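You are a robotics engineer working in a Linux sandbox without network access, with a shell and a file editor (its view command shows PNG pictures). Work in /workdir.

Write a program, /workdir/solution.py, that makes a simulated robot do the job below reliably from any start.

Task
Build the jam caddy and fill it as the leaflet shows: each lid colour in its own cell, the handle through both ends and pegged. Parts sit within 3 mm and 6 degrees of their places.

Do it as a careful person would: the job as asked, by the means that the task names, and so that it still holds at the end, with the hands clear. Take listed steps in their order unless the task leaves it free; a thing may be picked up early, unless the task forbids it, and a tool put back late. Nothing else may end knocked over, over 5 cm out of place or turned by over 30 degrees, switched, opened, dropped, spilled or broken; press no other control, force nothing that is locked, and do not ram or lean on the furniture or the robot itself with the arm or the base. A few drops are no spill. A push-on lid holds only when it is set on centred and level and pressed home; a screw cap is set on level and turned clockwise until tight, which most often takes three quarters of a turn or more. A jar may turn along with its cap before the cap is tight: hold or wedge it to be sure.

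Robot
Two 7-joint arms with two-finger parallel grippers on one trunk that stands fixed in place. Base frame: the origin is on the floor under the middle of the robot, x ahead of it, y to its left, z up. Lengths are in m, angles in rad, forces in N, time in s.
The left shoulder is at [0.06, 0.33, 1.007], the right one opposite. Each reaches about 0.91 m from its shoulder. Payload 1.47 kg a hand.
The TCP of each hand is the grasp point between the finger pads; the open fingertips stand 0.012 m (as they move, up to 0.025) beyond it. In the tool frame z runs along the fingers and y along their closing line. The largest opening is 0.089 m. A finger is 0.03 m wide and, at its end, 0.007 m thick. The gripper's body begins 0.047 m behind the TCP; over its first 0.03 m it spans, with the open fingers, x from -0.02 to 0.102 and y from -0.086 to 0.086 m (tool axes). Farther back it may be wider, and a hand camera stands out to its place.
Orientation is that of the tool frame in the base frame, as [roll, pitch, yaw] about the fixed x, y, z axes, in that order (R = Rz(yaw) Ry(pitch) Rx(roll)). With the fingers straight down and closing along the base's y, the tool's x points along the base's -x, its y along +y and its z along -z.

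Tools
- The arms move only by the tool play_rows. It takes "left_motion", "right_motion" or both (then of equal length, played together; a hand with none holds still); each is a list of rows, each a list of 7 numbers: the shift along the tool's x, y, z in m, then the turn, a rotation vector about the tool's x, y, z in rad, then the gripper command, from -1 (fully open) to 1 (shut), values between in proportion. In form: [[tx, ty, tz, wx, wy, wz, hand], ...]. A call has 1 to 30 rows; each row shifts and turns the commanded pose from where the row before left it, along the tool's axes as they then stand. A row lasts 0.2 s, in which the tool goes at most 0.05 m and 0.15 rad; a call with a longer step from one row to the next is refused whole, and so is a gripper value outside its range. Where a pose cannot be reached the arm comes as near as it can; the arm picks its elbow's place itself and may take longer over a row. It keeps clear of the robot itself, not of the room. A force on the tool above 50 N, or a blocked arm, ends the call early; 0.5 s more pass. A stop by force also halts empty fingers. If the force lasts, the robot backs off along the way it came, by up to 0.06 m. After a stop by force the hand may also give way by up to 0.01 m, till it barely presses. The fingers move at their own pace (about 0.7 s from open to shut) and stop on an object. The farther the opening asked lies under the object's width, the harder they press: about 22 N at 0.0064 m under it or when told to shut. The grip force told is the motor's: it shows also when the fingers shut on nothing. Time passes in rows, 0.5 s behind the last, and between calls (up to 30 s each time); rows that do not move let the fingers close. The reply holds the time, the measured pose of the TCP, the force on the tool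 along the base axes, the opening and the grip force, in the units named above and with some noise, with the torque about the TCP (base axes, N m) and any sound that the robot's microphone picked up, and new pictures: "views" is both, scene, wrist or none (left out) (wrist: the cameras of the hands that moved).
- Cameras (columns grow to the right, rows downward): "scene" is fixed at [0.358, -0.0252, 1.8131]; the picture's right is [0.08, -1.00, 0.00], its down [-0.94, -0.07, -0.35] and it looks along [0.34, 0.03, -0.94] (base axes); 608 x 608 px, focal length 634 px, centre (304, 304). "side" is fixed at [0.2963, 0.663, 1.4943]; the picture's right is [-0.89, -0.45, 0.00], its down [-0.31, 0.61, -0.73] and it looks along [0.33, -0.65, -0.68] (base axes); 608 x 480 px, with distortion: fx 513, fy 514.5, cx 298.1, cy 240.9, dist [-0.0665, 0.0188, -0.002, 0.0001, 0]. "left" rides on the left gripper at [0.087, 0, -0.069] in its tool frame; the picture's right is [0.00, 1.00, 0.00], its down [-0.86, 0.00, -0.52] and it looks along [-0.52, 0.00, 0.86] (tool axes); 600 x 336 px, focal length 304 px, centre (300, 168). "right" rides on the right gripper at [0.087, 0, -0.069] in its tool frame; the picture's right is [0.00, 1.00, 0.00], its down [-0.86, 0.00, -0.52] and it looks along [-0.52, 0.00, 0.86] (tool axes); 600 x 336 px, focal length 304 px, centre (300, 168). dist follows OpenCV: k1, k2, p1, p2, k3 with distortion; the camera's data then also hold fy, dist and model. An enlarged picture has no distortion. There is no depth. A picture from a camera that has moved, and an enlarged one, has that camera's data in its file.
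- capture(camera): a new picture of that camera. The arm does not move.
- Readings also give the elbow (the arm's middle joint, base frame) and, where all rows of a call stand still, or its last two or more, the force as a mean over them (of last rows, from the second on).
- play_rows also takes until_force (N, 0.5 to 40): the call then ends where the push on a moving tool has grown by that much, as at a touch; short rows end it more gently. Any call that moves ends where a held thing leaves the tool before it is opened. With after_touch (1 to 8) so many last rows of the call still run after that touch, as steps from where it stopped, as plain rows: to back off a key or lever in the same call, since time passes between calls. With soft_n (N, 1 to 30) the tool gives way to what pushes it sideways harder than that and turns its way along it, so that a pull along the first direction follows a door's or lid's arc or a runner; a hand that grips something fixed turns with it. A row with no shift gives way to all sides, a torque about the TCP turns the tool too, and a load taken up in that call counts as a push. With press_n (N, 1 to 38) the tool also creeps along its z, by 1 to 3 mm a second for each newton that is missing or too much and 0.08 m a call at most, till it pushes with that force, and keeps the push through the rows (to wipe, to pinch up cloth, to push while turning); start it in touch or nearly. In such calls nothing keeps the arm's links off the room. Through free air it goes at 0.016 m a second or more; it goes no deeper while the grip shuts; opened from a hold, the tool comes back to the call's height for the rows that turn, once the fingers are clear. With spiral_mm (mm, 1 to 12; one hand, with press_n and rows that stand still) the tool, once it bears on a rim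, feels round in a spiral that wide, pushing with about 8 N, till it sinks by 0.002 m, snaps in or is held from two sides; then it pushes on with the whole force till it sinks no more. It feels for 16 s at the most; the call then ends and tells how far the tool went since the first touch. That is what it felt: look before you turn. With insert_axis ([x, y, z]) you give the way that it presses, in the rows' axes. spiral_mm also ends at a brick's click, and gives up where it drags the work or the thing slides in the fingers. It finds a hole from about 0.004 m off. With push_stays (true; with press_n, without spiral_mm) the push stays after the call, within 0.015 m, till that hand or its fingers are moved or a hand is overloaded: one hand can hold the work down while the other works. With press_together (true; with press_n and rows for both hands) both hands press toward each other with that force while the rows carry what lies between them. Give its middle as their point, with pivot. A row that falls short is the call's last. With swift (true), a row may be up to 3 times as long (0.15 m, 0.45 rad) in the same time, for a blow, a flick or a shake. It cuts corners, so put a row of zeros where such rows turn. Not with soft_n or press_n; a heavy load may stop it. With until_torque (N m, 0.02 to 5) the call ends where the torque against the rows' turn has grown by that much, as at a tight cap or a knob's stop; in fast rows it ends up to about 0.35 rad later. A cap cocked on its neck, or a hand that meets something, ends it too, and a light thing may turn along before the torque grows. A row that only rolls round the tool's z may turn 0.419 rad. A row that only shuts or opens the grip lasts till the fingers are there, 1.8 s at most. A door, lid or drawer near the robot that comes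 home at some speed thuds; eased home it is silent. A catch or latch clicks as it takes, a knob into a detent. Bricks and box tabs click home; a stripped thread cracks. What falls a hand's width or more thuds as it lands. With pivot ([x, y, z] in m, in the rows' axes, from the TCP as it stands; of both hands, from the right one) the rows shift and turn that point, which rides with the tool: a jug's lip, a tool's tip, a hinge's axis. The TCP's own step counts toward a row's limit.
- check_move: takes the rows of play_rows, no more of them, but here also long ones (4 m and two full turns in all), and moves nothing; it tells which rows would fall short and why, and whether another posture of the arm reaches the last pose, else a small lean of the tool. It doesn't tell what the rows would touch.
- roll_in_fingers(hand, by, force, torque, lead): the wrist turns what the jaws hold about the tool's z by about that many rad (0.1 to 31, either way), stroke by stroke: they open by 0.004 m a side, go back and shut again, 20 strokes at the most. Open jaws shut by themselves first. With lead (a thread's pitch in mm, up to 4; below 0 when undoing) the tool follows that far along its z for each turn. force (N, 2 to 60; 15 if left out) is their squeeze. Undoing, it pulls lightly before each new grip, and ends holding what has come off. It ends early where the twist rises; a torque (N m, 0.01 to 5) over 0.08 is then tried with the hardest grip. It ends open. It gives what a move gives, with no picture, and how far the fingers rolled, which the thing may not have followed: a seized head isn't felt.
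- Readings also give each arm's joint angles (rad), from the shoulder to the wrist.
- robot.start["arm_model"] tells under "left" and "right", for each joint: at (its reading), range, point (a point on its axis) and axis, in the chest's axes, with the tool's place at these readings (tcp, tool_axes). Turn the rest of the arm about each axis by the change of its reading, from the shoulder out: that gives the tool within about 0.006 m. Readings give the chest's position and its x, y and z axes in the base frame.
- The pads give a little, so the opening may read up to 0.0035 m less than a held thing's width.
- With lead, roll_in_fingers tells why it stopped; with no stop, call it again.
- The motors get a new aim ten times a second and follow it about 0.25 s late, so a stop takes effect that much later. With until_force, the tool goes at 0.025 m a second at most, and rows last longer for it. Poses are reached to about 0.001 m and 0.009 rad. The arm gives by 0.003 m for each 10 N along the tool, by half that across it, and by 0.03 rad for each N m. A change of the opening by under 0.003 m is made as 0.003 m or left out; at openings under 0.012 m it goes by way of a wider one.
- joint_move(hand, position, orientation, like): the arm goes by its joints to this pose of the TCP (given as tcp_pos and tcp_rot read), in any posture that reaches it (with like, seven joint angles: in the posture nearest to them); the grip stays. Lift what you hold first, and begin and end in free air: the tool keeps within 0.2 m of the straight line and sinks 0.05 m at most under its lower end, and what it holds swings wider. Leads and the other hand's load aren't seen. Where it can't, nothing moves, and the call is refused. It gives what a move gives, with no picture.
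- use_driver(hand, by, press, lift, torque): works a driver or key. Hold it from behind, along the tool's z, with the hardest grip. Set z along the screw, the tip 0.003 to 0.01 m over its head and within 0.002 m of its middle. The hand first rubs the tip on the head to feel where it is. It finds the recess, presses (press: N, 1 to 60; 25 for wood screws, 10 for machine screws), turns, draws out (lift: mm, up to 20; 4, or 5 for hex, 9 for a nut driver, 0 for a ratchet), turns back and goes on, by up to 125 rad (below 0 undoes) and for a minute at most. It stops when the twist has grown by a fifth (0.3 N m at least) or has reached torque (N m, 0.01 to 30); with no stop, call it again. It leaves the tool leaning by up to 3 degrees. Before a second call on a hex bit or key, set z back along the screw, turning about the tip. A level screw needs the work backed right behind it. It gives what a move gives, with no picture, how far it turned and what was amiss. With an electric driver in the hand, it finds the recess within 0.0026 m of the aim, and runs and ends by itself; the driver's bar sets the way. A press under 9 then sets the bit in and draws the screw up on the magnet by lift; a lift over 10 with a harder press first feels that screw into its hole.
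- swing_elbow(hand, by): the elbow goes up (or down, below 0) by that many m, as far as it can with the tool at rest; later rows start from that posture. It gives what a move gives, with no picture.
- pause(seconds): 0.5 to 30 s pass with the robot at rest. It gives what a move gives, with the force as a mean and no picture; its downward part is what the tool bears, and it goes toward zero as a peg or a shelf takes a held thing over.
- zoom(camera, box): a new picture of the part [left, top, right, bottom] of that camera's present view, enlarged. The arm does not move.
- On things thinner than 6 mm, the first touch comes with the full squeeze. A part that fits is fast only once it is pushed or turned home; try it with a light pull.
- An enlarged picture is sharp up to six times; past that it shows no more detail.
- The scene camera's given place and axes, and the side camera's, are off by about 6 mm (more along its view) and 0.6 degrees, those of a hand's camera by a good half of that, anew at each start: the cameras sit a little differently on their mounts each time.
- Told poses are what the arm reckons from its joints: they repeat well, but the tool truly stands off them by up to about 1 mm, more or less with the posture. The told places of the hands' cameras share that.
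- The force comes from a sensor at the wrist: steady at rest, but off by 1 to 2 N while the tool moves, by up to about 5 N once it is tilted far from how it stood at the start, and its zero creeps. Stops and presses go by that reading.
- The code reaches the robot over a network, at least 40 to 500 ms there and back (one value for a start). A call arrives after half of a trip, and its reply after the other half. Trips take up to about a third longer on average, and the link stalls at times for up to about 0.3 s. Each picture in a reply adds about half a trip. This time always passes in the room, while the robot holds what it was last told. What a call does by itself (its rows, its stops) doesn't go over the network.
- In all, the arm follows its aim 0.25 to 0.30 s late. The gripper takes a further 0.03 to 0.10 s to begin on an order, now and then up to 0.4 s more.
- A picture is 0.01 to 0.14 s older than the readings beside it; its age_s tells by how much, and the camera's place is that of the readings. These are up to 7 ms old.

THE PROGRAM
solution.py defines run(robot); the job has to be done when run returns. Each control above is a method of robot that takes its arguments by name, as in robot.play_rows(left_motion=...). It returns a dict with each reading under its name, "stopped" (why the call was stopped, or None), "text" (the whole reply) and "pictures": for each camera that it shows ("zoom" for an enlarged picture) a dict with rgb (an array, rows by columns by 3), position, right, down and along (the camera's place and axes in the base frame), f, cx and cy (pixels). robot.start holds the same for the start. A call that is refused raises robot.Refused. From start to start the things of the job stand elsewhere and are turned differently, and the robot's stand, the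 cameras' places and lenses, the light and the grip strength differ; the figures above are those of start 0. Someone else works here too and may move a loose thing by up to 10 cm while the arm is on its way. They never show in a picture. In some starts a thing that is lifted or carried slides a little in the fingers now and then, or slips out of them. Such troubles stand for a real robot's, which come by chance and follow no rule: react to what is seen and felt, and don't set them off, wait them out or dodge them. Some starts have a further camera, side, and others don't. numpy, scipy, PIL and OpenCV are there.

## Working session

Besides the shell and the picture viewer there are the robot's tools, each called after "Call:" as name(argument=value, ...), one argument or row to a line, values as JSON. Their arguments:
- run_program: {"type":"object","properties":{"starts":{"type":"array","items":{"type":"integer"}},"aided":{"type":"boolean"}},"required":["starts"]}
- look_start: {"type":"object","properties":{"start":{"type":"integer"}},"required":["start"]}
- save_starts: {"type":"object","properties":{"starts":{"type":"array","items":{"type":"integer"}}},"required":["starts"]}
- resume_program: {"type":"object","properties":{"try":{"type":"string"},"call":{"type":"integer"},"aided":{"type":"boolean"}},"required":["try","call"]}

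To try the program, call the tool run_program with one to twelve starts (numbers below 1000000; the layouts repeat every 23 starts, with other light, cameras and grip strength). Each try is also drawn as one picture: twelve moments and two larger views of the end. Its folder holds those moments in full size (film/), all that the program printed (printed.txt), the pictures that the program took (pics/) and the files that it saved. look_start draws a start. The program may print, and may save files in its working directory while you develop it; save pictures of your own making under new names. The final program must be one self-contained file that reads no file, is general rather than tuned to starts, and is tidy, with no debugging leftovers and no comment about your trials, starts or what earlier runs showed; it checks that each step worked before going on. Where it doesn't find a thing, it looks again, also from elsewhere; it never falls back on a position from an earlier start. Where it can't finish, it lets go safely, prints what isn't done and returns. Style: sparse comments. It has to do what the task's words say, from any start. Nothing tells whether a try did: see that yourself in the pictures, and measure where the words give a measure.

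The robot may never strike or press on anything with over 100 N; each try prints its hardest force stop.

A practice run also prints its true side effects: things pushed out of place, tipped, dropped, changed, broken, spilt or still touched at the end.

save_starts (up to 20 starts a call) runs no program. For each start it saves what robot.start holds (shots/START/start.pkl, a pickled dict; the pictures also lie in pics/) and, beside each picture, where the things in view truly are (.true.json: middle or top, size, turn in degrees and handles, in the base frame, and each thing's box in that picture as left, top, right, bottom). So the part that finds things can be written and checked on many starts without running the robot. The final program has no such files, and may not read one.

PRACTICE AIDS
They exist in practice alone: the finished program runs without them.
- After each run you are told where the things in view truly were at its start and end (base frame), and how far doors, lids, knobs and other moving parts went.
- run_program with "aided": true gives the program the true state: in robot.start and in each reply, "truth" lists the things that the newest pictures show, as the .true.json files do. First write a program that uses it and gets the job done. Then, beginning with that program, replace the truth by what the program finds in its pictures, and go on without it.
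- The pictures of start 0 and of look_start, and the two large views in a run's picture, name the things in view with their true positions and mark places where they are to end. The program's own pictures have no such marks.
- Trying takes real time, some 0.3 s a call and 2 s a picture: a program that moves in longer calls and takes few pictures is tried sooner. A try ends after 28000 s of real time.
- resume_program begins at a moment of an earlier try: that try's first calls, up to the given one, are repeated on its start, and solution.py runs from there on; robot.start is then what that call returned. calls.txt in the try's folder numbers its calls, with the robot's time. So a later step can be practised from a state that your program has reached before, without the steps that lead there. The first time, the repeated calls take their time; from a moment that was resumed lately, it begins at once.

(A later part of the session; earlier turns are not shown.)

Call:
run_program(
  starts=[115,116,117,118,119,120,121,122,123,124,125,126],
  aided=true,
)

```text
start 115: the program ran to its end; ended at 1034 s after 633 calls; force stops 0; side effects: none; picture: runs/026_start115/film.png
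truly, at the start (base frame, m): caddy frame middle [0.746, 0.0, 0.795], turned -91.0 degrees; side slat middle [0.6, 0.302, 0.748], turned -91.0 degrees; side slat middle [0.655, 0.301, 0.748], turned -91.0 degrees; long divider middle [0.713, 0.3, 0.748], turned -91.0 degrees; short divider middle [0.772, 0.37, 0.748], turned -91.0 degrees; short divider middle [0.771, 0.225, 0.748], turned -91.0 degrees; strawberry jam jar middle [0.683, -0.294, 0.76], turned -116.0 degrees; apricot jam jar middle [0.597, -0.378, 0.76], turned -99.0 degrees; plum jam jar middle [0.684, -0.209, 0.76], turned -82.0 degrees; gooseberry jam jar middle [0.598, -0.293, 0.76], turned -115.0 degrees; blueberry jam jar middle [0.682, -0.379, 0.76], turned -98.0 degrees; lemon jam jar middle [0.599, -0.208, 0.76], turned -81.0 degrees; handle bar middle [0.763, -0.29, 0.749], turned -91.0 degrees; peg middle [0.603, 0.162, 0.752], turned -91.0 degrees; peg middle [0.673, 0.161, 0.752], turned -91.0 degrees
truly, at the end (base frame, m): caddy frame middle [0.627, -0.004, 0.795], turned -90.0 degrees; side slat middle [0.686, -0.004, 0.756], turned -90.0 degrees; side slat middle [0.568, -0.003, 0.756], turned -90.0 degrees; long divider middle [0.627, -0.004, 0.756], turned -90.0 degrees; short divider middle [0.627, 0.024, 0.756], turned -180.0 degrees; short divider middle [0.627, -0.032, 0.756], turned 0.0 degrees; strawberry jam jar middle [0.597, 0.052, 0.768], turned -114.0 degrees; apricot jam jar middle [0.596, -0.003, 0.768], turned -68.0 degrees; plum jam jar middle [0.596, -0.058, 0.768], turned -80.0 degrees; gooseberry jam jar middle [0.659, 0.052, 0.768], turned -100.0 degrees; blueberry jam jar middle [0.658, -0.002, 0.768], turned 52.0 degrees; lemon jam jar middle [0.658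, -0.059, 0.768], turned -79.0 degrees; handle bar middle [0.627, -0.003, 0.838], turned 90.0 degrees; peg middle [0.627, 0.099, 0.844], turned -39.0 degrees; peg middle [0.627, -0.105, 0.844], turned -42.0 degrees; cream work board middle [0.806, -0.001, 0.738], turned -91.0 degrees
Trying again: the frame is not where it was.
Trying again: the peg has slipped from the fingers.
The caddy is built and filled.

start 116: the program ran to its end; ended at 1134 s after 652 calls; force stops 0; side effects: none; picture: runs/026_start116/film.png
truly, at the start (base frame, m): caddy frame middle [0.743, 0.02, 0.795], turned -87.0 degrees; side slat middle [0.576, 0.311, 0.748], turned -87.0 degrees; side slat middle [0.631, 0.314, 0.748], turned -87.0 degrees; long divider middle [0.689, 0.317, 0.748], turned -87.0 degrees; short divider middle [0.744, 0.39, 0.748], turned -87.0 degrees; short divider middle [0.752, 0.245, 0.748], turned -87.0 degrees; strawberry jam jar middle [0.7, -0.278, 0.76], turned -112.0 degrees; apricot jam jar middle [0.62, -0.368, 0.76], turned -95.0 degrees; plum jam jar middle [0.695, -0.193, 0.76], turned -78.0 degrees; gooseberry jam jar middle [0.615, -0.283, 0.76], turned -111.0 degrees; blueberry jam jar middle [0.705, -0.363, 0.76], turned -94.0 degrees; lemon jam jar middle [0.61, -0.198, 0.76], turned -77.0 degrees; handle bar middle [0.779, -0.269, 0.749], turned -87.0 degrees; peg middle [0.589, 0.171, 0.752], turned -87.0 degrees; peg middle [0.659, 0.175, 0.752], turned -87.0 degrees
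truly, at the end (base frame, m): caddy frame middle [0.629, 0.01, 0.795], turned -90.0 degrees; side slat middle [0.688, 0.009, 0.756], turned -90.0 degrees; side slat middle [0.569, 0.01, 0.756], turned -90.0 degrees; long divider middle [0.629, 0.01, 0.756], turned -90.0 degrees; short divider middle [0.629, -0.019, 0.756], turned 180.0 degrees; short divider middle [0.63, 0.037, 0.756], turned 0.0 degrees; strawberry jam jar middle [0.598, 0.066, 0.768], turned -116.0 degrees; apricot jam jar middle [0.598, 0.011, 0.768], turned -68.0 degrees; plum jam jar middle [0.598, -0.045, 0.768], turned -81.0 degrees; gooseberry jam jar middle [0.66, 0.065, 0.768], turned -98.0 degrees; blueberry jam jar middle [0.659, 0.01, 0.768], turned 54.0 degrees; lemon jam jar middle [0.659, -0.046, 0.768], turned -81.0 degrees; handle bar middle [0.629, 0.01, 0.838], turned -90.0 degrees; peg middle [0.63, 0.112, 0.844], turned -39.0 degrees; peg middle [0.629, -0.092, 0.844], turned 106.0 degrees; cream work board middle [0.803, 0.023, 0.738], turned -87.0 degrees
Trying again: the frame is not where it was.
Trying again: the peg has slipped from the fingers.
The caddy is built and filled.

start 117: the program ran to its end; ended at 1024 s after 702 calls; force stops 0; side effects: none; picture: runs/026_start117/film.png
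truly, at the start (base frame, m): caddy frame middle [0.716, 0.061, 0.795], turned -89.0 degrees; side slat middle [0.559, 0.357, 0.748], turned -89.0 degrees; side slat middle [0.614, 0.359, 0.748], turned -89.0 degrees; long divider middle [0.672, 0.36, 0.748], turned -89.0 degrees; short divider middle [0.73, 0.431, 0.748], turned -89.0 degrees; short divider middle [0.733, 0.286, 0.748], turned -89.0 degrees; strawberry jam jar middle [0.662, -0.236, 0.76], turned -114.0 degrees; apricot jam jar middle [0.579, -0.322, 0.76], turned -97.0 degrees; plum jam jar middle [0.66, -0.151, 0.76], turned -80.0 degrees; gooseberry jam jar middle [0.577, -0.237, 0.76], turned -113.0 degrees; blueberry jam jar middle [0.664, -0.321, 0.76], turned -96.0 degrees; lemon jam jar middle [0.575, -0.152, 0.76], turned -79.0 degrees; handle bar middle [0.742, -0.229, 0.749], turned -89.0 degrees; peg middle [0.567, 0.218, 0.752], turned -89.0 degrees; peg middle [0.637, 0.219, 0.752], turned -89.0 degrees
truly, at the end (base frame, m): caddy frame middle [0.598, 0.055, 0.795], turned -89.0 degrees; side slat middle [0.657, 0.055, 0.756], turned -89.0 degrees; side slat middle [0.539, 0.054, 0.756], turned -89.0 degrees; long divider middle [0.598, 0.054, 0.756], turned -89.0 degrees; short divider middle [0.598, 0.026, 0.756], turned -179.0 degrees; short divider middle [0.598, 0.082, 0.756], turned 0.0 degrees; strawberry jam jar middle [0.567, 0.111, 0.768], turned -115.0 degrees; apricot jam jar middle [0.568, 0.055, 0.768], turned -68.0 degrees; plum jam jar middle [0.567, -0.001, 0.768], turned -81.0 degrees; gooseberry jam jar middle [0.628, 0.111, 0.768], turned -98.0 degrees; blueberry jam jar middle [0.628, 0.056, 0.768], turned 54.0 degrees; lemon jam jar middle [0.631,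 0.0, 0.768], turned -79.0 degrees; handle bar middle [0.598, 0.057, 0.838], turned -89.0 degrees; peg middle [0.597, 0.158, 0.844], turned -16.0 degrees; peg middle [0.599, -0.045, 0.845], turned -14.0 degrees; cream work board middle [0.776, 0.062, 0.738], turned -89.0 degrees
Trying again: the short divider does not go in.
Trying again: the frame is not where it was.
Trying again: the peg has slipped from the fingers.
The caddy is built and filled.

start 118: the program ran to its end; ended at 1362 s after 749 calls; force stops 0; side effects: none; picture: runs/026_start118/film.png
truly, at the start (base frame, m): caddy frame middle [0.745, -0.028, 0.795], turned -92.0 degrees; side slat middle [0.606, 0.277, 0.748], turned -92.0 degrees; side slat middle [0.661, 0.275, 0.748], turned -92.0 degrees; long divider middle [0.719, 0.273, 0.748], turned -92.0 degrees; short divider middle [0.78, 0.341, 0.748], turned -92.0 degrees; short divider middle [0.775, 0.196, 0.748], turned -92.0 degrees; strawberry jam jar middle [0.675, -0.321, 0.76], turned -117.0 degrees; apricot jam jar middle [0.587, -0.403, 0.76], turned -100.0 degrees; plum jam jar middle [0.678, -0.236, 0.76], turned -83.0 degrees; gooseberry jam jar middle [0.59, -0.318, 0.76], turned -116.0 degrees; blueberry jam jar middle [0.672, -0.406, 0.76], turned -99.0 degrees; lemon jam jar middle [0.593, -0.233, 0.76], turned -82.0 degrees; handle bar middle [0.755, -0.319, 0.749], turned -92.0 degrees; peg middle [0.606, 0.137, 0.752], turned -92.0 degrees; peg middle [0.676, 0.134, 0.752], turned -92.0 degrees
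truly, at the end (base frame, m): caddy frame middle [0.617, -0.016, 0.795], turned -77.0 degrees; side slat middle [0.674, -0.002, 0.756], turned -77.0 degrees; side slat middle [0.559, -0.029, 0.756], turned -77.0 degrees; long divider middle [0.617, -0.016, 0.756], turned -77.0 degrees; short divider middle [0.611, 0.011, 0.756], turned -168.0 degrees; short divider middle [0.623, -0.043, 0.756], turned 14.0 degrees; strawberry jam jar middle [0.575, 0.034, 0.768], turned -103.0 degrees; apricot jam jar middle [0.588, -0.024, 0.768], turned -57.0 degrees; plum jam jar middle [0.6, -0.077, 0.768], turned -68.0 degrees; gooseberry jam jar middle [0.634, 0.047, 0.768], turned -77.0 degrees; blueberry jam jar middle [0.648, -0.01, 0.768], turned 62.0 degrees; lemon jam jar middle [0.66, -0.063, 0.768], turned -66.0 degrees; handle bar middle [0.617, -0.015, 0.838], turned 103.0 degrees; peg middle [0.593, 0.083, 0.844], turned -2.0 degrees; peg middle [0.64, -0.114, 0.844], turned 71.0 degrees; cream work board middle [0.805, -0.03, 0.738], turned -92.0 degrees
Trying again: the frame is not where it was.
Trying again: the peg has slipped from the fingers.
Trying again: the fingers do not get hold of the peg.
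The caddy is built and filled.

start 119: the program ran to its end; ended at 1199 s after 676 calls; force stops 0; side effects: none; picture: runs/026_start119/film.png
truly, at the start (base frame, m): caddy frame middle [0.731, -0.01, 0.795], turned -92.0 degrees; side slat middle [0.589, 0.294, 0.748], turned -92.0 degrees; side slat middle [0.644, 0.293, 0.748], turned -92.0 degrees; long divider middle [0.702, 0.291, 0.748], turned -92.0 degrees; short divider middle [0.763, 0.359, 0.748], turned -92.0 degrees; short divider middle [0.759, 0.214, 0.748], turned -92.0 degrees; strawberry jam jar middle [0.663, -0.303, 0.76], turned -117.0 degrees; apricot jam jar middle [0.576, -0.386, 0.76], turned -100.0 degrees; plum jam jar middle [0.665, -0.218, 0.76], turned -83.0 degrees; gooseberry jam jar middle [0.578, -0.301, 0.76], turned -116.0 degrees; blueberry jam jar middle [0.661, -0.388, 0.76], turned -99.0 degrees; lemon jam jar middle [0.58, -0.216, 0.76], turned -82.0 degrees; handle bar middle [0.743, -0.3, 0.749], turned -92.0 degrees; peg middle [0.59, 0.154, 0.752], turned -92.0 degrees; peg middle [0.66, 0.152, 0.752], turned -92.0 degrees
truly, at the end (base frame, m): caddy frame middle [0.609, -0.004, 0.795], turned -90.0 degrees; side slat middle [0.668, -0.004, 0.756], turned -90.0 degrees; side slat middle [0.55, -0.003, 0.756], turned -90.0 degrees; long divider middle [0.609, -0.004, 0.756], turned -90.0 degrees; short divider middle [0.61, 0.023, 0.756], turned 179.0 degrees; short divider middle [0.609, -0.031, 0.756], turned -1.0 degrees; strawberry jam jar middle [0.58, 0.052, 0.768], turned -115.0 degrees; apricot jam jar middle [0.578, -0.004, 0.768], turned 7.0 degrees; plum jam jar middle [0.579, -0.058, 0.768], turned -83.0 degrees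; gooseberry jam jar middle [0.639, 0.052, 0.768], turned -101.0 degrees; blueberry jam jar middle [0.64, -0.005, 0.768], turned 53.0 degrees; lemon jam jar middle [0.641, -0.06, 0.768], turned -80.0 degrees; handle bar middle [0.609, -0.004, 0.838], turned -90.0 degrees; peg middle [0.61, 0.098, 0.844], turned -33.0 degrees; peg middle [0.609, -0.106, 0.844], turned -42.0 degrees; cream work board middle [0.79, -0.011, 0.738], turned -92.0 degrees
Trying again: the long divider has slipped from the fingers.
Trying again: the peg has slipped from the fingers.
The caddy is built and filled.

start 120: the program ran to its end; ended at 1832 s after 1045 calls; force stops 0; side effects: none; picture: runs/026_start120/film.png
truly, at the start (base frame, m): caddy frame middle [0.724, -0.043, 0.795], turned -93.0 degrees; side slat middle [0.588, 0.264, 0.748], turned -93.0 degrees; side slat middle [0.643, 0.261, 0.748], turned -93.0 degrees; long divider middle [0.7, 0.259, 0.748], turned -93.0 degrees; short divider middle [0.763, 0.326, 0.748], turned -93.0 degrees; short divider middle [0.756, 0.181, 0.748], turned -93.0 degrees; strawberry jam jar middle [0.65, -0.335, 0.76], turned -118.0 degrees; apricot jam jar middle [0.561, -0.416, 0.76], turned -101.0 degrees; plum jam jar middle [0.654, -0.25, 0.76], turned -84.0 degrees; gooseberry jam jar middle [0.565, -0.331, 0.76], turned -117.0 degrees; blueberry jam jar middle [0.646, -0.419, 0.76], turned -100.0 degrees; lemon jam jar middle [0.569, -0.246, 0.76], turned -83.0 degrees; handle bar middle [0.73, -0.333, 0.749], turned -93.0 degrees; peg middle [0.586, 0.124, 0.752], turned -93.0 degrees; peg middle [0.656, 0.121, 0.752], turned -93.0 degrees
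truly, at the end (base frame, m): caddy frame middle [0.603, -0.023, 0.795], turned -86.0 degrees; side slat middle [0.662, -0.019, 0.756], turned -86.0 degrees; side slat middle [0.544, -0.028, 0.756], turned -86.0 degrees; long divider middle [0.603, -0.023, 0.756], turned 94.0 degrees; short divider middle [0.601, 0.004, 0.756], turned -176.0 degrees; short divider middle [0.604, -0.051, 0.756], turned 4.0 degrees; strawberry jam jar middle [0.569, 0.031, 0.768], turned -111.0 degrees; apricot jam jar middle [0.572, -0.024, 0.768], turned -66.0 degrees; plum jam jar middle [0.576, -0.081, 0.768], turned -76.0 degrees; gooseberry jam jar middle [0.63, 0.034, 0.768], turned -95.0 degrees; blueberry jam jar middle [0.632, -0.02, 0.768], turned 84.0 degrees; lemon jam jar middle [0.638, -0.076, 0.768], turned -78.0 degrees; handle bar middle [0.603, -0.022, 0.838], turned -86.0 degrees; peg middle [0.595, 0.079, 0.844], turned -99.0 degrees; peg middle [0.61, -0.124, 0.844], turned -126.0 degrees; cream work board middle [0.784, -0.045, 0.738], turned -93.0 degrees
Trying again: the long divider has slipped from the fingers.
Trying again: the blue jar is not to be seen.
Trying again: the peg has slipped from the fingers.
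Trying again: the fingers do not get hold of the peg.
Trying again: the peg does not go in.
Trying again: the peg does not go in.
Trying again: the peg is not the right way up.
The caddy is built and filled.

start 121: the program ran to its end; ended at 1085 s after 711 calls; force stops 0; side effects: none; picture: runs/026_start121/film.png
truly, at the start (base frame, m): caddy frame middle [0.742, 0.017, 0.795], turned -89.0 degrees; side slat middle [0.589, 0.316, 0.748], turned -89.0 degrees; side slat middle [0.644, 0.316, 0.748], turned -89.0 degrees; long divider middle [0.702, 0.317, 0.748], turned -89.0 degrees; short divider middle [0.76, 0.387, 0.748], turned -89.0 degrees; short divider middle [0.762, 0.242, 0.748], turned -89.0 degrees; strawberry jam jar middle [0.685, -0.278, 0.76], turned -114.0 degrees; apricot jam jar middle [0.601, -0.364, 0.76], turned -97.0 degrees; plum jam jar middle [0.684, -0.193, 0.76], turned -80.0 degrees; gooseberry jam jar middle [0.6, -0.279, 0.76], turned -113.0 degrees; blueberry jam jar middle [0.686, -0.363, 0.76], turned -96.0 degrees; lemon jam jar middle [0.599, -0.194, 0.76], turned -79.0 degrees; handle bar middle [0.765, -0.273, 0.749], turned -89.0 degrees; peg middle [0.595, 0.176, 0.752], turned -89.0 degrees; peg middle [0.665, 0.176, 0.752], turned -89.0 degrees
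truly, at the end (base frame, m): caddy frame middle [0.626, 0.014, 0.795], turned -90.0 degrees; side slat middle [0.685, 0.015, 0.756], turned -90.0 degrees; side slat middle [0.567, 0.014, 0.756], turned -90.0 degrees; long divider middle [0.626, 0.015, 0.756], turned 90.0 degrees; short divider middle [0.626, -0.012, 0.756], turned 180.0 degrees; short divider middle [0.627, 0.042, 0.756], turned 0.0 degrees; strawberry jam jar middle [0.596, 0.07, 0.768], turned -114.0 degrees; apricot jam jar middle [0.595, 0.015, 0.768], turned -67.0 degrees; plum jam jar middle [0.595, -0.041, 0.768], turned -80.0 degrees; gooseberry jam jar middle [0.656, 0.071, 0.768], turned -101.0 degrees; blueberry jam jar middle [0.657, 0.016, 0.768], turned 52.0 degrees; lemon jam jar middle [0.657, -0.04, 0.768], turned -81.0 degrees; handle bar middle [0.625, 0.013, 0.838], turned -90.0 degrees; peg middle [0.625, 0.115, 0.844], turned -34.0 degrees; peg middle [0.626, -0.089, 0.844], turned -142.0 degrees; cream work board middle [0.802, 0.018, 0.738], turned -89.0 degrees
Trying again: the long divider has slipped from the fingers.
Trying again: the peg has slipped from the fingers.
The caddy is built and filled.

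start 122: the program ran to its end; ended at 2019 s after 1188 calls; force stops 0; side effects: jc peg1 on the floor; picture: runs/026_start122/film.png
truly, at the start (base frame, m): caddy frame middle [0.737, -0.038, 0.795], turned -92.0 degrees; side slat middle [0.597, 0.267, 0.748], turned -92.0 degrees; side slat middle [0.652, 0.265, 0.748], turned -92.0 degrees; long divider middle [0.71, 0.263, 0.748], turned -92.0 degrees; short divider middle [0.771, 0.331, 0.748], turned -92.0 degrees; short divider middle [0.767, 0.186, 0.748], turned -92.0 degrees; strawberry jam jar middle [0.667, -0.331, 0.76], turned -117.0 degrees; apricot jam jar middle [0.579, -0.413, 0.76], turned -100.0 degrees; plum jam jar middle [0.67, -0.246, 0.76], turned -83.0 degrees; gooseberry jam jar middle [0.582, -0.328, 0.76], turned -116.0 degrees; blueberry jam jar middle [0.664, -0.415, 0.76], turned -99.0 degrees; lemon jam jar middle [0.585, -0.243, 0.76], turned -82.0 degrees; handle bar middle [0.747, -0.328, 0.749], turned -92.0 degrees; peg middle [0.597, 0.127, 0.752], turned -92.0 degrees; peg middle [0.667, 0.125, 0.752], turned -92.0 degrees
truly, at the end (base frame, m): caddy frame middle [0.608, -0.031, 0.795], turned -90.0 degrees; side slat middle [0.667, -0.031, 0.756], turned -90.0 degrees; side slat middle [0.549, -0.031, 0.756], turned -90.0 degrees; long divider middle [0.608, -0.031, 0.756], turned -90.0 degrees; short divider middle [0.608, -0.003, 0.756], turned -180.0 degrees; short divider middle [0.608, -0.059, 0.756], turned 0.0 degrees; strawberry jam jar middle [0.577, 0.026, 0.768], turned -116.0 degrees; apricot jam jar middle [0.578, -0.031, 0.768], turned -70.0 degrees; plum jam jar middle [0.577, -0.085, 0.768], turned -87.0 degrees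; gooseberry jam jar middle [0.64, 0.026, 0.768], turned -99.0 degrees; blueberry jam jar middle [0.638, -0.031, 0.768], turned 61.0 degrees; lemon jam jar middle [0.639, -0.086, 0.768], turned -81.0 degrees; handle bar middle [0.608, -0.033, 0.838], turned 90.0 degrees; peg middle [0.943, -0.333, 0.011], turned -103.0 degrees; peg middle [0.608, -0.134, 0.844], turned -34.0 degrees; cream work board middle [0.797, -0.04, 0.738], turned -92.0 degrees
Trying again: the short divider has slipped from the fingers.
Trying again: the purple jar has slipped from the fingers.
Trying again: the peg has slipped from the fingers.
Trying again: the fingers do not get hold of the peg.
Trying again: the fingers do not get hold of the peg.
Trying again: the peg has slipped from the fingers.
Trying again: the peg is not to be found.
Trying again: the peg does not sit in its place.
Trying again: the peg is not to be found.
Trying again: the peg is not to be found.
Trying again: the peg is not to be found.
Trying again: the peg is not to be found.
Trying again: the peg is not to be found.
The caddy is built and filled.

start 123: the program ran to its end; ended at 1201 s after 730 calls; force stops 0; side effects: none; picture: runs/026_start123/film.png
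truly, at the start (base frame, m): caddy frame middle [0.732, -0.077, 0.795], turned -93.0 degrees; side slat middle [0.601, 0.232, 0.748], turned -93.0 degrees; side slat middle [0.656, 0.228, 0.748], turned -93.0 degrees; long divider middle [0.714, 0.225, 0.748], turned -93.0 degrees; short divider middle [0.777, 0.291, 0.748], turned -93.0 degrees; short divider middle [0.768, 0.146, 0.748], turned -93.0 degrees; strawberry jam jar middle [0.655, -0.368, 0.76], turned -118.0 degrees; apricot jam jar middle [0.565, -0.447, 0.76], turned -101.0 degrees; plum jam jar middle [0.66, -0.283, 0.76], turned -84.0 degrees; gooseberry jam jar middle [0.57, -0.363, 0.76], turned -117.0 degrees; blueberry jam jar middle [0.65, -0.453, 0.76], turned -100.0 degrees; lemon jam jar middle [0.575, -0.278, 0.76], turned -83.0 degrees; handle bar middle [0.735, -0.368, 0.749], turned -93.0 degrees; peg middle [0.597, 0.092, 0.752], turned -93.0 degrees; peg middle [0.667, 0.087, 0.752], turned -93.0 degrees
truly, at the end (base frame, m): caddy frame middle [0.61, -0.079, 0.795], turned -90.0 degrees; side slat middle [0.669, -0.079, 0.756], turned 90.0 degrees; side slat middle [0.551, -0.08, 0.756], turned -90.0 degrees; long divider middle [0.61, -0.08, 0.756], turned -90.0 degrees; short divider middle [0.61, -0.052, 0.756], turned -180.0 degrees; short divider middle [0.61, -0.108, 0.756], turned 0.0 degrees; strawberry jam jar middle [0.579, -0.024, 0.768], turned -114.0 degrees; apricot jam jar middle [0.579, -0.08, 0.768], turned -69.0 degrees; plum jam jar middle [0.579, -0.135, 0.768], turned -80.0 degrees; gooseberry jam jar middle [0.641, -0.024, 0.768], turned -83.0 degrees; blueberry jam jar middle [0.641, -0.079, 0.768], turned 67.0 degrees; lemon jam jar middle [0.641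, -0.135, 0.768], turned -81.0 degrees; handle bar middle [0.61, -0.081, 0.838], turned -90.0 degrees; peg middle [0.609, 0.021, 0.844], turned -42.0 degrees; peg middle [0.609, -0.183, 0.844], turned -15.0 degrees; cream work board middle [0.792, -0.081, 0.738], turned -93.0 degrees
Trying again: the slat has slipped from the fingers.
Trying again: the handle has slipped from the fingers.
Trying again: the peg has slipped from the fingers.
The caddy is built and filled.

start 124: the program ran to its end; ended at 1036 s after 613 calls; force stops 0; side effects: none; picture: runs/026_start124/film.png
truly, at the start (base frame, m): caddy frame middle [0.743, -0.07, 0.795], turned -93.0 degrees; side slat middle [0.607, 0.236, 0.748], turned -93.0 degrees; side slat middle [0.662, 0.234, 0.748], turned -93.0 degrees; long divider middle [0.72, 0.231, 0.748], turned -93.0 degrees; short divider middle [0.782, 0.298, 0.748], turned -93.0 degrees; short divider middle [0.776, 0.154, 0.748], turned -93.0 degrees; strawberry jam jar middle [0.67, -0.362, 0.76], turned -118.0 degrees; apricot jam jar middle [0.581, -0.443, 0.76], turned -101.0 degrees; plum jam jar middle [0.674, -0.277, 0.76], turned -84.0 degrees; gooseberry jam jar middle [0.585, -0.358, 0.76], turned -117.0 degrees; blueberry jam jar middle [0.666, -0.447, 0.76], turned -100.0 degrees; lemon jam jar middle [0.589, -0.273, 0.76], turned -83.0 degrees; handle bar middle [0.75, -0.361, 0.749], turned -93.0 degrees; peg middle [0.606, 0.096, 0.752], turned -93.0 degrees; peg middle [0.676, 0.093, 0.752], turned -93.0 degrees
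truly, at the end (base frame, m): caddy frame middle [0.638, -0.068, 0.795], turned -90.0 degrees; side slat middle [0.698, -0.069, 0.756], turned -90.0 degrees; side slat middle [0.579, -0.068, 0.756], turned -90.0 degrees; long divider middle [0.639, -0.069, 0.756], turned -90.0 degrees; short divider middle [0.638, -0.041, 0.756], turned 179.0 degrees; short divider middle [0.638, -0.096, 0.756], turned 0.0 degrees; strawberry jam jar middle [0.608, -0.012, 0.768], turned -116.0 degrees; apricot jam jar middle [0.608, -0.069, 0.768], turned -67.0 degrees; plum jam jar middle [0.608, -0.124, 0.768], turned -83.0 degrees; gooseberry jam jar middle [0.67, -0.012, 0.768], turned -99.0 degrees; blueberry jam jar middle [0.669, -0.068, 0.768], turned 67.0 degrees; lemon jam jar middle [0.67, -0.124, 0.768], turned -81.0 degrees; handle bar middle [0.638, -0.069, 0.838], turned 90.0 degrees; peg middle [0.639, 0.032, 0.844], turned -76.0 degrees; peg middle [0.637, -0.171, 0.844], turned -45.0 degrees; cream work board middle [0.803, -0.073, 0.738], turned -93.0 degrees
Trying again: the peg has slipped from the fingers.
Trying again: the peg has slipped from the fingers.
The caddy is built and filled.

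start 125: the program ran to its end; ended at 1223 s after 651 calls; force stops 0; side effects: none; picture: runs/026_start125/film.png
truly, at the start (base frame, m): caddy frame middle [0.731, -0.041, 0.795], turned -88.0 degrees; side slat middle [0.571, 0.254, 0.748], turned -88.0 degrees; side slat middle [0.626, 0.256, 0.748], turned -88.0 degrees; long divider middle [0.684, 0.258, 0.748], turned -88.0 degrees; short divider middle [0.74, 0.33, 0.748], turned -88.0 degrees; short divider middle [0.745, 0.185, 0.748], turned -88.0 degrees; strawberry jam jar middle [0.681, -0.338, 0.76], turned -113.0 degrees; apricot jam jar middle [0.599, -0.426, 0.76], turned -96.0 degrees; plum jam jar middle [0.678, -0.253, 0.76], turned -79.0 degrees; gooseberry jam jar middle [0.596, -0.341, 0.76], turned -112.0 degrees; blueberry jam jar middle [0.684, -0.423, 0.76], turned -95.0 degrees; lemon jam jar middle [0.593, -0.256, 0.76], turned -78.0 degrees; handle bar middle [0.761, -0.33, 0.749], turned -88.0 degrees; peg middle [0.581, 0.114, 0.752], turned -88.0 degrees; peg middle [0.651, 0.116, 0.752], turned -88.0 degrees
truly, at the end (base frame, m): caddy frame middle [0.617, -0.054, 0.795], turned -90.0 degrees; side slat middle [0.677, -0.054, 0.756], turned -90.0 degrees; side slat middle [0.559, -0.054, 0.756], turned 90.0 degrees; long divider middle [0.618, -0.054, 0.756], turned -90.0 degrees; short divider middle [0.618, -0.082, 0.756], turned 0.0 degrees; short divider middle [0.618, -0.027, 0.756], turned 0.0 degrees; strawberry jam jar middle [0.744, -0.34, 0.754], turned -91.0 degrees; apricot jam jar middle [0.587, -0.054, 0.768], turned -69.0 degrees; plum jam jar middle [0.587, -0.109, 0.768], turned -81.0 degrees; gooseberry jam jar middle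 [0.596, -0.341, 0.76], turned -112.0 degrees; blueberry jam jar middle [0.684, -0.423, 0.76], turned -95.0 degrees; lemon jam jar middle [0.593, -0.256, 0.76], turned -78.0 degrees; handle bar middle [0.8, -0.329, 0.739], turned -85.0 degrees; peg middle [0.581, 0.114, 0.752], turned -88.0 degrees; peg middle [0.651, 0.116, 0.752], turned -88.0 degrees; cream work board middle [0.791, -0.039, 0.738], turned -88.0 degrees
Trying again: the slat has slipped from the fingers.
Trying again: the red jar has slipped from the fingers.
Trying again: the red jar is not to be found.
Trying again: the red jar is not to be found.
Trying again: the red jar is not to be found.
Trying again: the red jar is not to be found.
Not done, because the red jar is not to be found. Still to be set in: red jar, yellow jar, blue jar, green jar, handle, peg, peg.

start 126: the program ran to its end; ended at 904 s after 571 calls; force stops 0; side effects: none; picture: runs/026_start126/film.png
truly, at the start (base frame, m): caddy frame middle [0.721, -0.025, 0.795], turned -92.0 degrees; side slat middle [0.583, 0.281, 0.748], turned -92.0 degrees; side slat middle [0.638, 0.278, 0.748], turned -92.0 degrees; long divider middle [0.696, 0.276, 0.748], turned -92.0 degrees; short divider middle [0.757, 0.344, 0.748], turned -92.0 degrees; short divider middle [0.752, 0.199, 0.748], turned -92.0 degrees; strawberry jam jar middle [0.65, -0.317, 0.76], turned -117.0 degrees; apricot jam jar middle [0.562, -0.399, 0.76], turned -100.0 degrees; plum jam jar middle [0.653, -0.233, 0.76], turned -83.0 degrees; gooseberry jam jar middle [0.565, -0.314, 0.76], turned -116.0 degrees; blueberry jam jar middle [0.646, -0.402, 0.76], turned -99.0 degrees; lemon jam jar middle [0.568, -0.229, 0.76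], turned -82.0 degrees; handle bar middle [0.73, -0.316, 0.749], turned -92.0 degrees; peg middle [0.582, 0.141, 0.752], turned -92.0 degrees; peg middle [0.652, 0.138, 0.752], turned -92.0 degrees
truly, at the end (base frame, m): caddy frame middle [0.604, -0.013, 0.795], turned -89.0 degrees; side slat middle [0.663, -0.012, 0.756], turned -89.0 degrees; side slat middle [0.545, -0.014, 0.756], turned -89.0 degrees; long divider middle [0.604, -0.013, 0.756], turned -89.0 degrees; short divider middle [0.604, 0.015, 0.756], turned -179.0 degrees; short divider middle [0.604, -0.041, 0.756], turned 1.0 degrees; strawberry jam jar middle [0.574, 0.043, 0.768], turned -115.0 degrees; apricot jam jar middle [0.573, -0.013, 0.768], turned 22.0 degrees; plum jam jar middle [0.574, -0.069, 0.768], turned -82.0 degrees; gooseberry jam jar middle [0.634, 0.043, 0.768], turned -85.0 degrees; blueberry jam jar middle [0.635, -0.013, 0.768], turned 70.0 degrees; lemon jam jar middle [0.636, -0.068, 0.768], turned -77.0 degrees; handle bar middle [0.604, -0.015, 0.838], turned 91.0 degrees; peg middle [0.603, 0.087, 0.845], turned -45.0 degrees; peg middle [0.604, -0.117, 0.844], turned -43.0 degrees; cream work board middle [0.781, -0.027, 0.738], turned -92.0 degrees
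Trying again: the short divider has slipped from the fingers.
The caddy is built and filled.
```

```bash
cd /workdir && rm dev/drops.json; grep -n -A60 "set_in red jar" runs/026_start125/log.txt | grep -v -E "fit[0-9]" | cut -c1-170 | head -50; grep -E "carve|truth|TROUBLE" runs/026_start125/log.txt | cut -c1-170 | head -40; cat dev/t74.py
```

```text
446:set_in red jar [call 356, 1037s]
447-choose red jar [call 356, 1037s]
448-   -> right 45.0 (680.6,-342.7,799.0 h-101.65 t170.0) held [  -7.93   -0.     67.79 -122.05  122.05  -10.68]
449-  #357 play_ l (527.1,139.5,973.9 h-64.13 t157.8) w88.8 F[-0.2  0.6  0.5] sp254 j7 2.1 ey326   
450-  #358 play_ r (684.1,-343.2,874.3 h-101.23 t170.0) w88.8 F[-0.3 -0.6  0. ] sp96 j7 -1.6 ey-344   
451- sight116 red jar r30 True 0.87 0.92 (681.6,-338.7,730.4 h1.92 t0.0) moved 0.9
452-  #360 play_ r (682.6,-342.7,872.9 h-101.22 t170.0) w60.9 F[-0.61 -0.23 -0.15] sp98 j7 -1.6 ey-343   
453-  #361 play_ r (679.3,-341.4,831.6 h-101.62 t170.0) w60.9 F[-0.5 -0.2 -0.5] sp107 j7 -1.6 ey-340   
454- sight117 red jar r0 True 0.95 0.97 (681.5,-339.0,730.2 h2.64 t0.0) moved 0.7
455-  #363 play_ r (679.1,-341.5,796.9 h-101.74 t170.0) w60.9 F[-0.4 -0.4  0. ] sp110 j7 -1.6 ey-341 6  
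456-  #364 play_ r (679.1,-341.6,797.4 h-101.74 t170.0) w45.6 F[-0.26 -0.24  0.01] sp110 j7 -1.6 ey-341   
457-  #365 play_ r (679.4,-341.7,822.0 h-101.74 t170.0) w45.6 F[-0.4 -0.3 -1.7] sp108 j7 -1.6 ey-341 12  
458-  #366 play_ r (678.9,-342.7,871.9 h-101.74 t170.0) w45.6 F[-0.7 -0.3 -2. ] sp101 j7 -1.6 ey-341   
459-seat right red jar [call 366, 1059s]
460-  #367 play_ r (677.7,-335.1,950.6 h-101.78 t170.0) w0.0 F[-0.4 -0.5  0.1] sp83 j7 -1.5 ey-339  stopped in row 4 (right hand): the held thing left the tool; the comma
461-TROUBLE the red jar has slipped from the fingers
462-clear_hands  [call 367, 1061s]
463-  #368 play_ r (677.6,-334.9,950.6 h-101.76 t170.0) w20.1 F[-0.5  -0.5  -0.13] sp82 j7 -1.5 ey-339   
464-  #369 play_ r (677.6,-334.9,950.6 h-101.76 t170.0) w20.1 F[-0.47 -0.48 -0.15] sp82 j7 -1.5 ey-339 10  
465-  #370 play_ r (400.2,-150.2,908.0 h-89.99 t179.8) w20.1 F[-0.4 -0.5 -0.3] sp305 j7 -1.1 ey-323   
466-  #371 joint r (400.6,-149.6,850.0 h-89.93 t179.9) w20.1 F[-0.7 -0.6 -0.1] sp327 j7 -1.1 ey-319   
467-  #372 play_ r (399.8,-149.9,849.9 h-89.93 t179.9) w88.8 F[-0.61 -0.53 -0.32] sp328 j7 -1.1 ey-319   
468-  #373 play_ l (527.3,139.0,973.8 h-64.14 t157.9) w88.8 F[-0.03  0.51  0.23] sp254 j7 2.1 ey325   
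469-  #374 play_ l (527.3,139.0,973.8 h-64.14 t157.9) w88.8 F[-0.03  0.51  0.25] sp254 j7 2.1 ey325 10  
470-  #375 play_ l (408.8,148.6,912.8 h103.17 t178.8) w88.8 F[0.5 0.1 0.2] sp293 j7 -0.8 ey333   
471-  #376 play_ l (400.1,148.9,908.3 h89.70 t179.9) w88.8 F[0.3 0.2 0.2] sp306 j7 -1.1 ey339   
472-  #377 joint l (400.3,150.1,849.8 h89.82 t179.9) w88.8 F[0.2 0.3 0.1] sp327 j7 -1.1 ey320   
473-  #378 play_ l (400.2,150.0,850.3 h89.82 t179.9) w88.8 F[0.36 0.2  0.26] sp327 j7 -1.1 ey320   
474-check_frame  [call 378, 1083s]
475-draw_frame_near  [call 379, 1085s]
476:set_in red jar [call 379, 1085s]
477-locate red jar [call 379, 1085s]
478-  #383 play_ r (670.1,-306.3,913.2 h-90.04 t137.9) w88.8 F[-0.3 -0.5 -0.2] sp89 j7 -2.1 ey-349   
479-  #385 play_ r (752.2,-312.7,907.5 h-100.02 t179.9) w88.8 F[-0.5 -0.7 -0.3] sp15 j7 -1.5 ey-292   
480-  #387 play_ r (731.7,-343.8,913.1 h179.97 t159.7) w88.8 F[-0.5 -0.5 -0.3] sp122 j7 -0.4 ey-244   
481-  #389 play_ r (753.2,-353.6,909.7 h104.81 t169.7) w88.8 F[-0.2 -0.4 -0.3] sp26 j7 1.1 ey-251   
482-  #391 play_ r (401.0,-149.2,908.1 h-90.27 t179.7) w88.8 F[-0.2 -0.6 -0.1] sp306 j7 -0.8 ey-394   
483-  #392 swing r (400.9,-149.1,908.0 h-90.27 t179.8) w88.8 F[-0.4 -0.7 -0.1] sp306 j7 -0.9 ey-375   
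484-  #393 joint r (399.7,-149.9,850.2 h-89.82 t179.8) w88.8 F[-0.6 -0.6 -0.2] sp328 j7 -1.1 ey-320   
485-  truth [([0.744, -0.34, 0.754], -91.0, 90, [0.724, 0.784])]
486- carve125 red jar scene 1899px -> False middle [ 745. -341.  754.] h-6 t91
487-  #394 play_ r (681.7,-304.0,910.9 h-89.96 t138.0) w88.8 F[-0.1 -0.4 -0.4] sp78 j7 -2.1 ey-351   
488-  #396 play_ r (731.0,-294.6,908.3 h-100.30 t179.8) w88.8 F[-0.4 -0.6 -0.4] sp34 j7 -1.5 ey-272   
489-  #398 play_ r (706.7,-328.3,911.8 h179.96 t160.2) w88.8 F[-0.6 -0.6 -0.4] sp145 j7 -0.4 ey-242   
490-  #400 play_ r (727.9,-336.3,910.6 h104.85 t169.8) w88.8 F[-0.6 -0.5 -0.3] sp49 j7 1.0 ey-220   
491-  #402 play_ r (400.5,-148.7,908.9 h-89.99 t179.8) w88.8 F[-0.6 -0.5 -0.2] sp304 j7 -0.9 ey-392   
492-  #403 swing r (400.9,-149.0,909.1 h-90.10 t179.7) w88.8 F[-0.7 -0.5 -0.2] sp304 j7 -0.9 ey-375   
493-  #404 joint r (400.8,-150.0,849.4 h-89.87 t179.8) w88.8 F[-0.2 -0.7 -0.5] sp327 j7 -1.1 ey-320   
494-  truth [([0.744, -0.34, 0.754], -91.0, 90, [0.724, 0.784])]
495- carve129 red jar scene 223px -> False middle [ 745. -341.  755.] h-179 t92
TROUBLE the slat has slipped from the fingers
  truth [([0.676, -0.051, 0.756], -90.0, 0, [0.739, 0.773]), ([0.562, -0.028, 0.765], -73.0, 90, [0.739, 0.791])]
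 carve43 slat scene 6487px -> True middle [562. -28. 766.] h16 t90
TROUBLE the red jar has slipped from the fingers
  truth [([0.744, -0.34, 0.754], -91.0, 90, [0.724, 0.784])]
 carve125 red jar scene 1899px -> False middle [ 745. -341.  754.] h-6 t91
  truth [([0.744, -0.34, 0.754], -91.0, 90, [0.724, 0.784])]
 carve129 red jar scene 223px -> False middle [ 745. -341.  755.] h-179 t92
TROUBLE the red jar is not to be found
  truth [([0.744, -0.34, 0.754], -91.0, 90, [0.724, 0.784])]
 carve145 red jar scene 1901px -> False middle [ 745. -341.  754.] h-16 t91
  truth [([0.744, -0.34, 0.754], -91.0, 90, [0.724, 0.784])]
 carve149 red jar scene 225px -> False middle [ 745. -341.  755.] h-11 t92
TROUBLE the red jar is not to be found
  truth [([0.744, -0.34, 0.754], -91.0, 90, [0.724, 0.784])]
 carve165 red jar scene 1904px -> False middle [ 745. -341.  754.] h-5 t90
  truth [([0.744, -0.34, 0.754], -91.0, 90, [0.724, 0.784])]
 carve169 red jar scene 224px -> False middle [ 745. -341.  755.] h-31 t92
TROUBLE the red jar is not to be found
  truth [([0.744, -0.34, 0.754], -91.0, 90, [0.724, 0.784])]
 carve185 red jar scene 1906px -> False middle [ 745. -341.  754.] h180 t90
  truth [([0.744, -0.34, 0.754], -91.0, 90, [0.724, 0.784])]
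 carve189 red jar scene 223px -> False middle [ 745. -341.  755.] h-48 t92
TROUBLE the red jar is not to be found
  truth [([0.744, -0.34, 0.754], -91.0, 90, [0.724, 0.784])]
 carve205 red jar scene 1259px -> False middle [ 745. -341.  755.] h-103 t92
  truth [([0.744, -0.34, 0.754], -91.0, 90, [0.724, 0.784])]
 carve209 red jar scene 645px -> False middle [ 745. -341.  754.] h-8 t91
TROUBLE the red jar is not to be found
from tools import *
import sol; sol.QUIET[0]=9
f=f'/workdir/runs/{sys.argv[1]}/carve{int(sys.argv[2]):03d}.pkl'
job,V,U,W=job_from(f); px=pickle.load(open(f,'rb'))['pixels']; t=U[0]; W.remove(t)
print(sol._recognise(V,t,W,px),p4(t.pose))
print('share',sol._fit(V,[t],W,{},(0.6,))[t],'tint',tinted(V,t,W),'expl',V[-1].cover([(t.shape,t.pose)],4)[px[:,1],px[:,0]].mean(),'depth',sunk(V[0],t,W),[(o.kind,round(gap(t.shape,t.pose,o.shape,V[0].place(o)),1)) for o in W if gap(t.shape,t.pose,o.shape,V[0].place(o))<5])
ims=[overlay(v,[t],W) for v in V]; v=V[-1]; im=ims[-1]; im[px[:,1],px[:,0]]=(255,0,0)
mosaic(ims,3)
```

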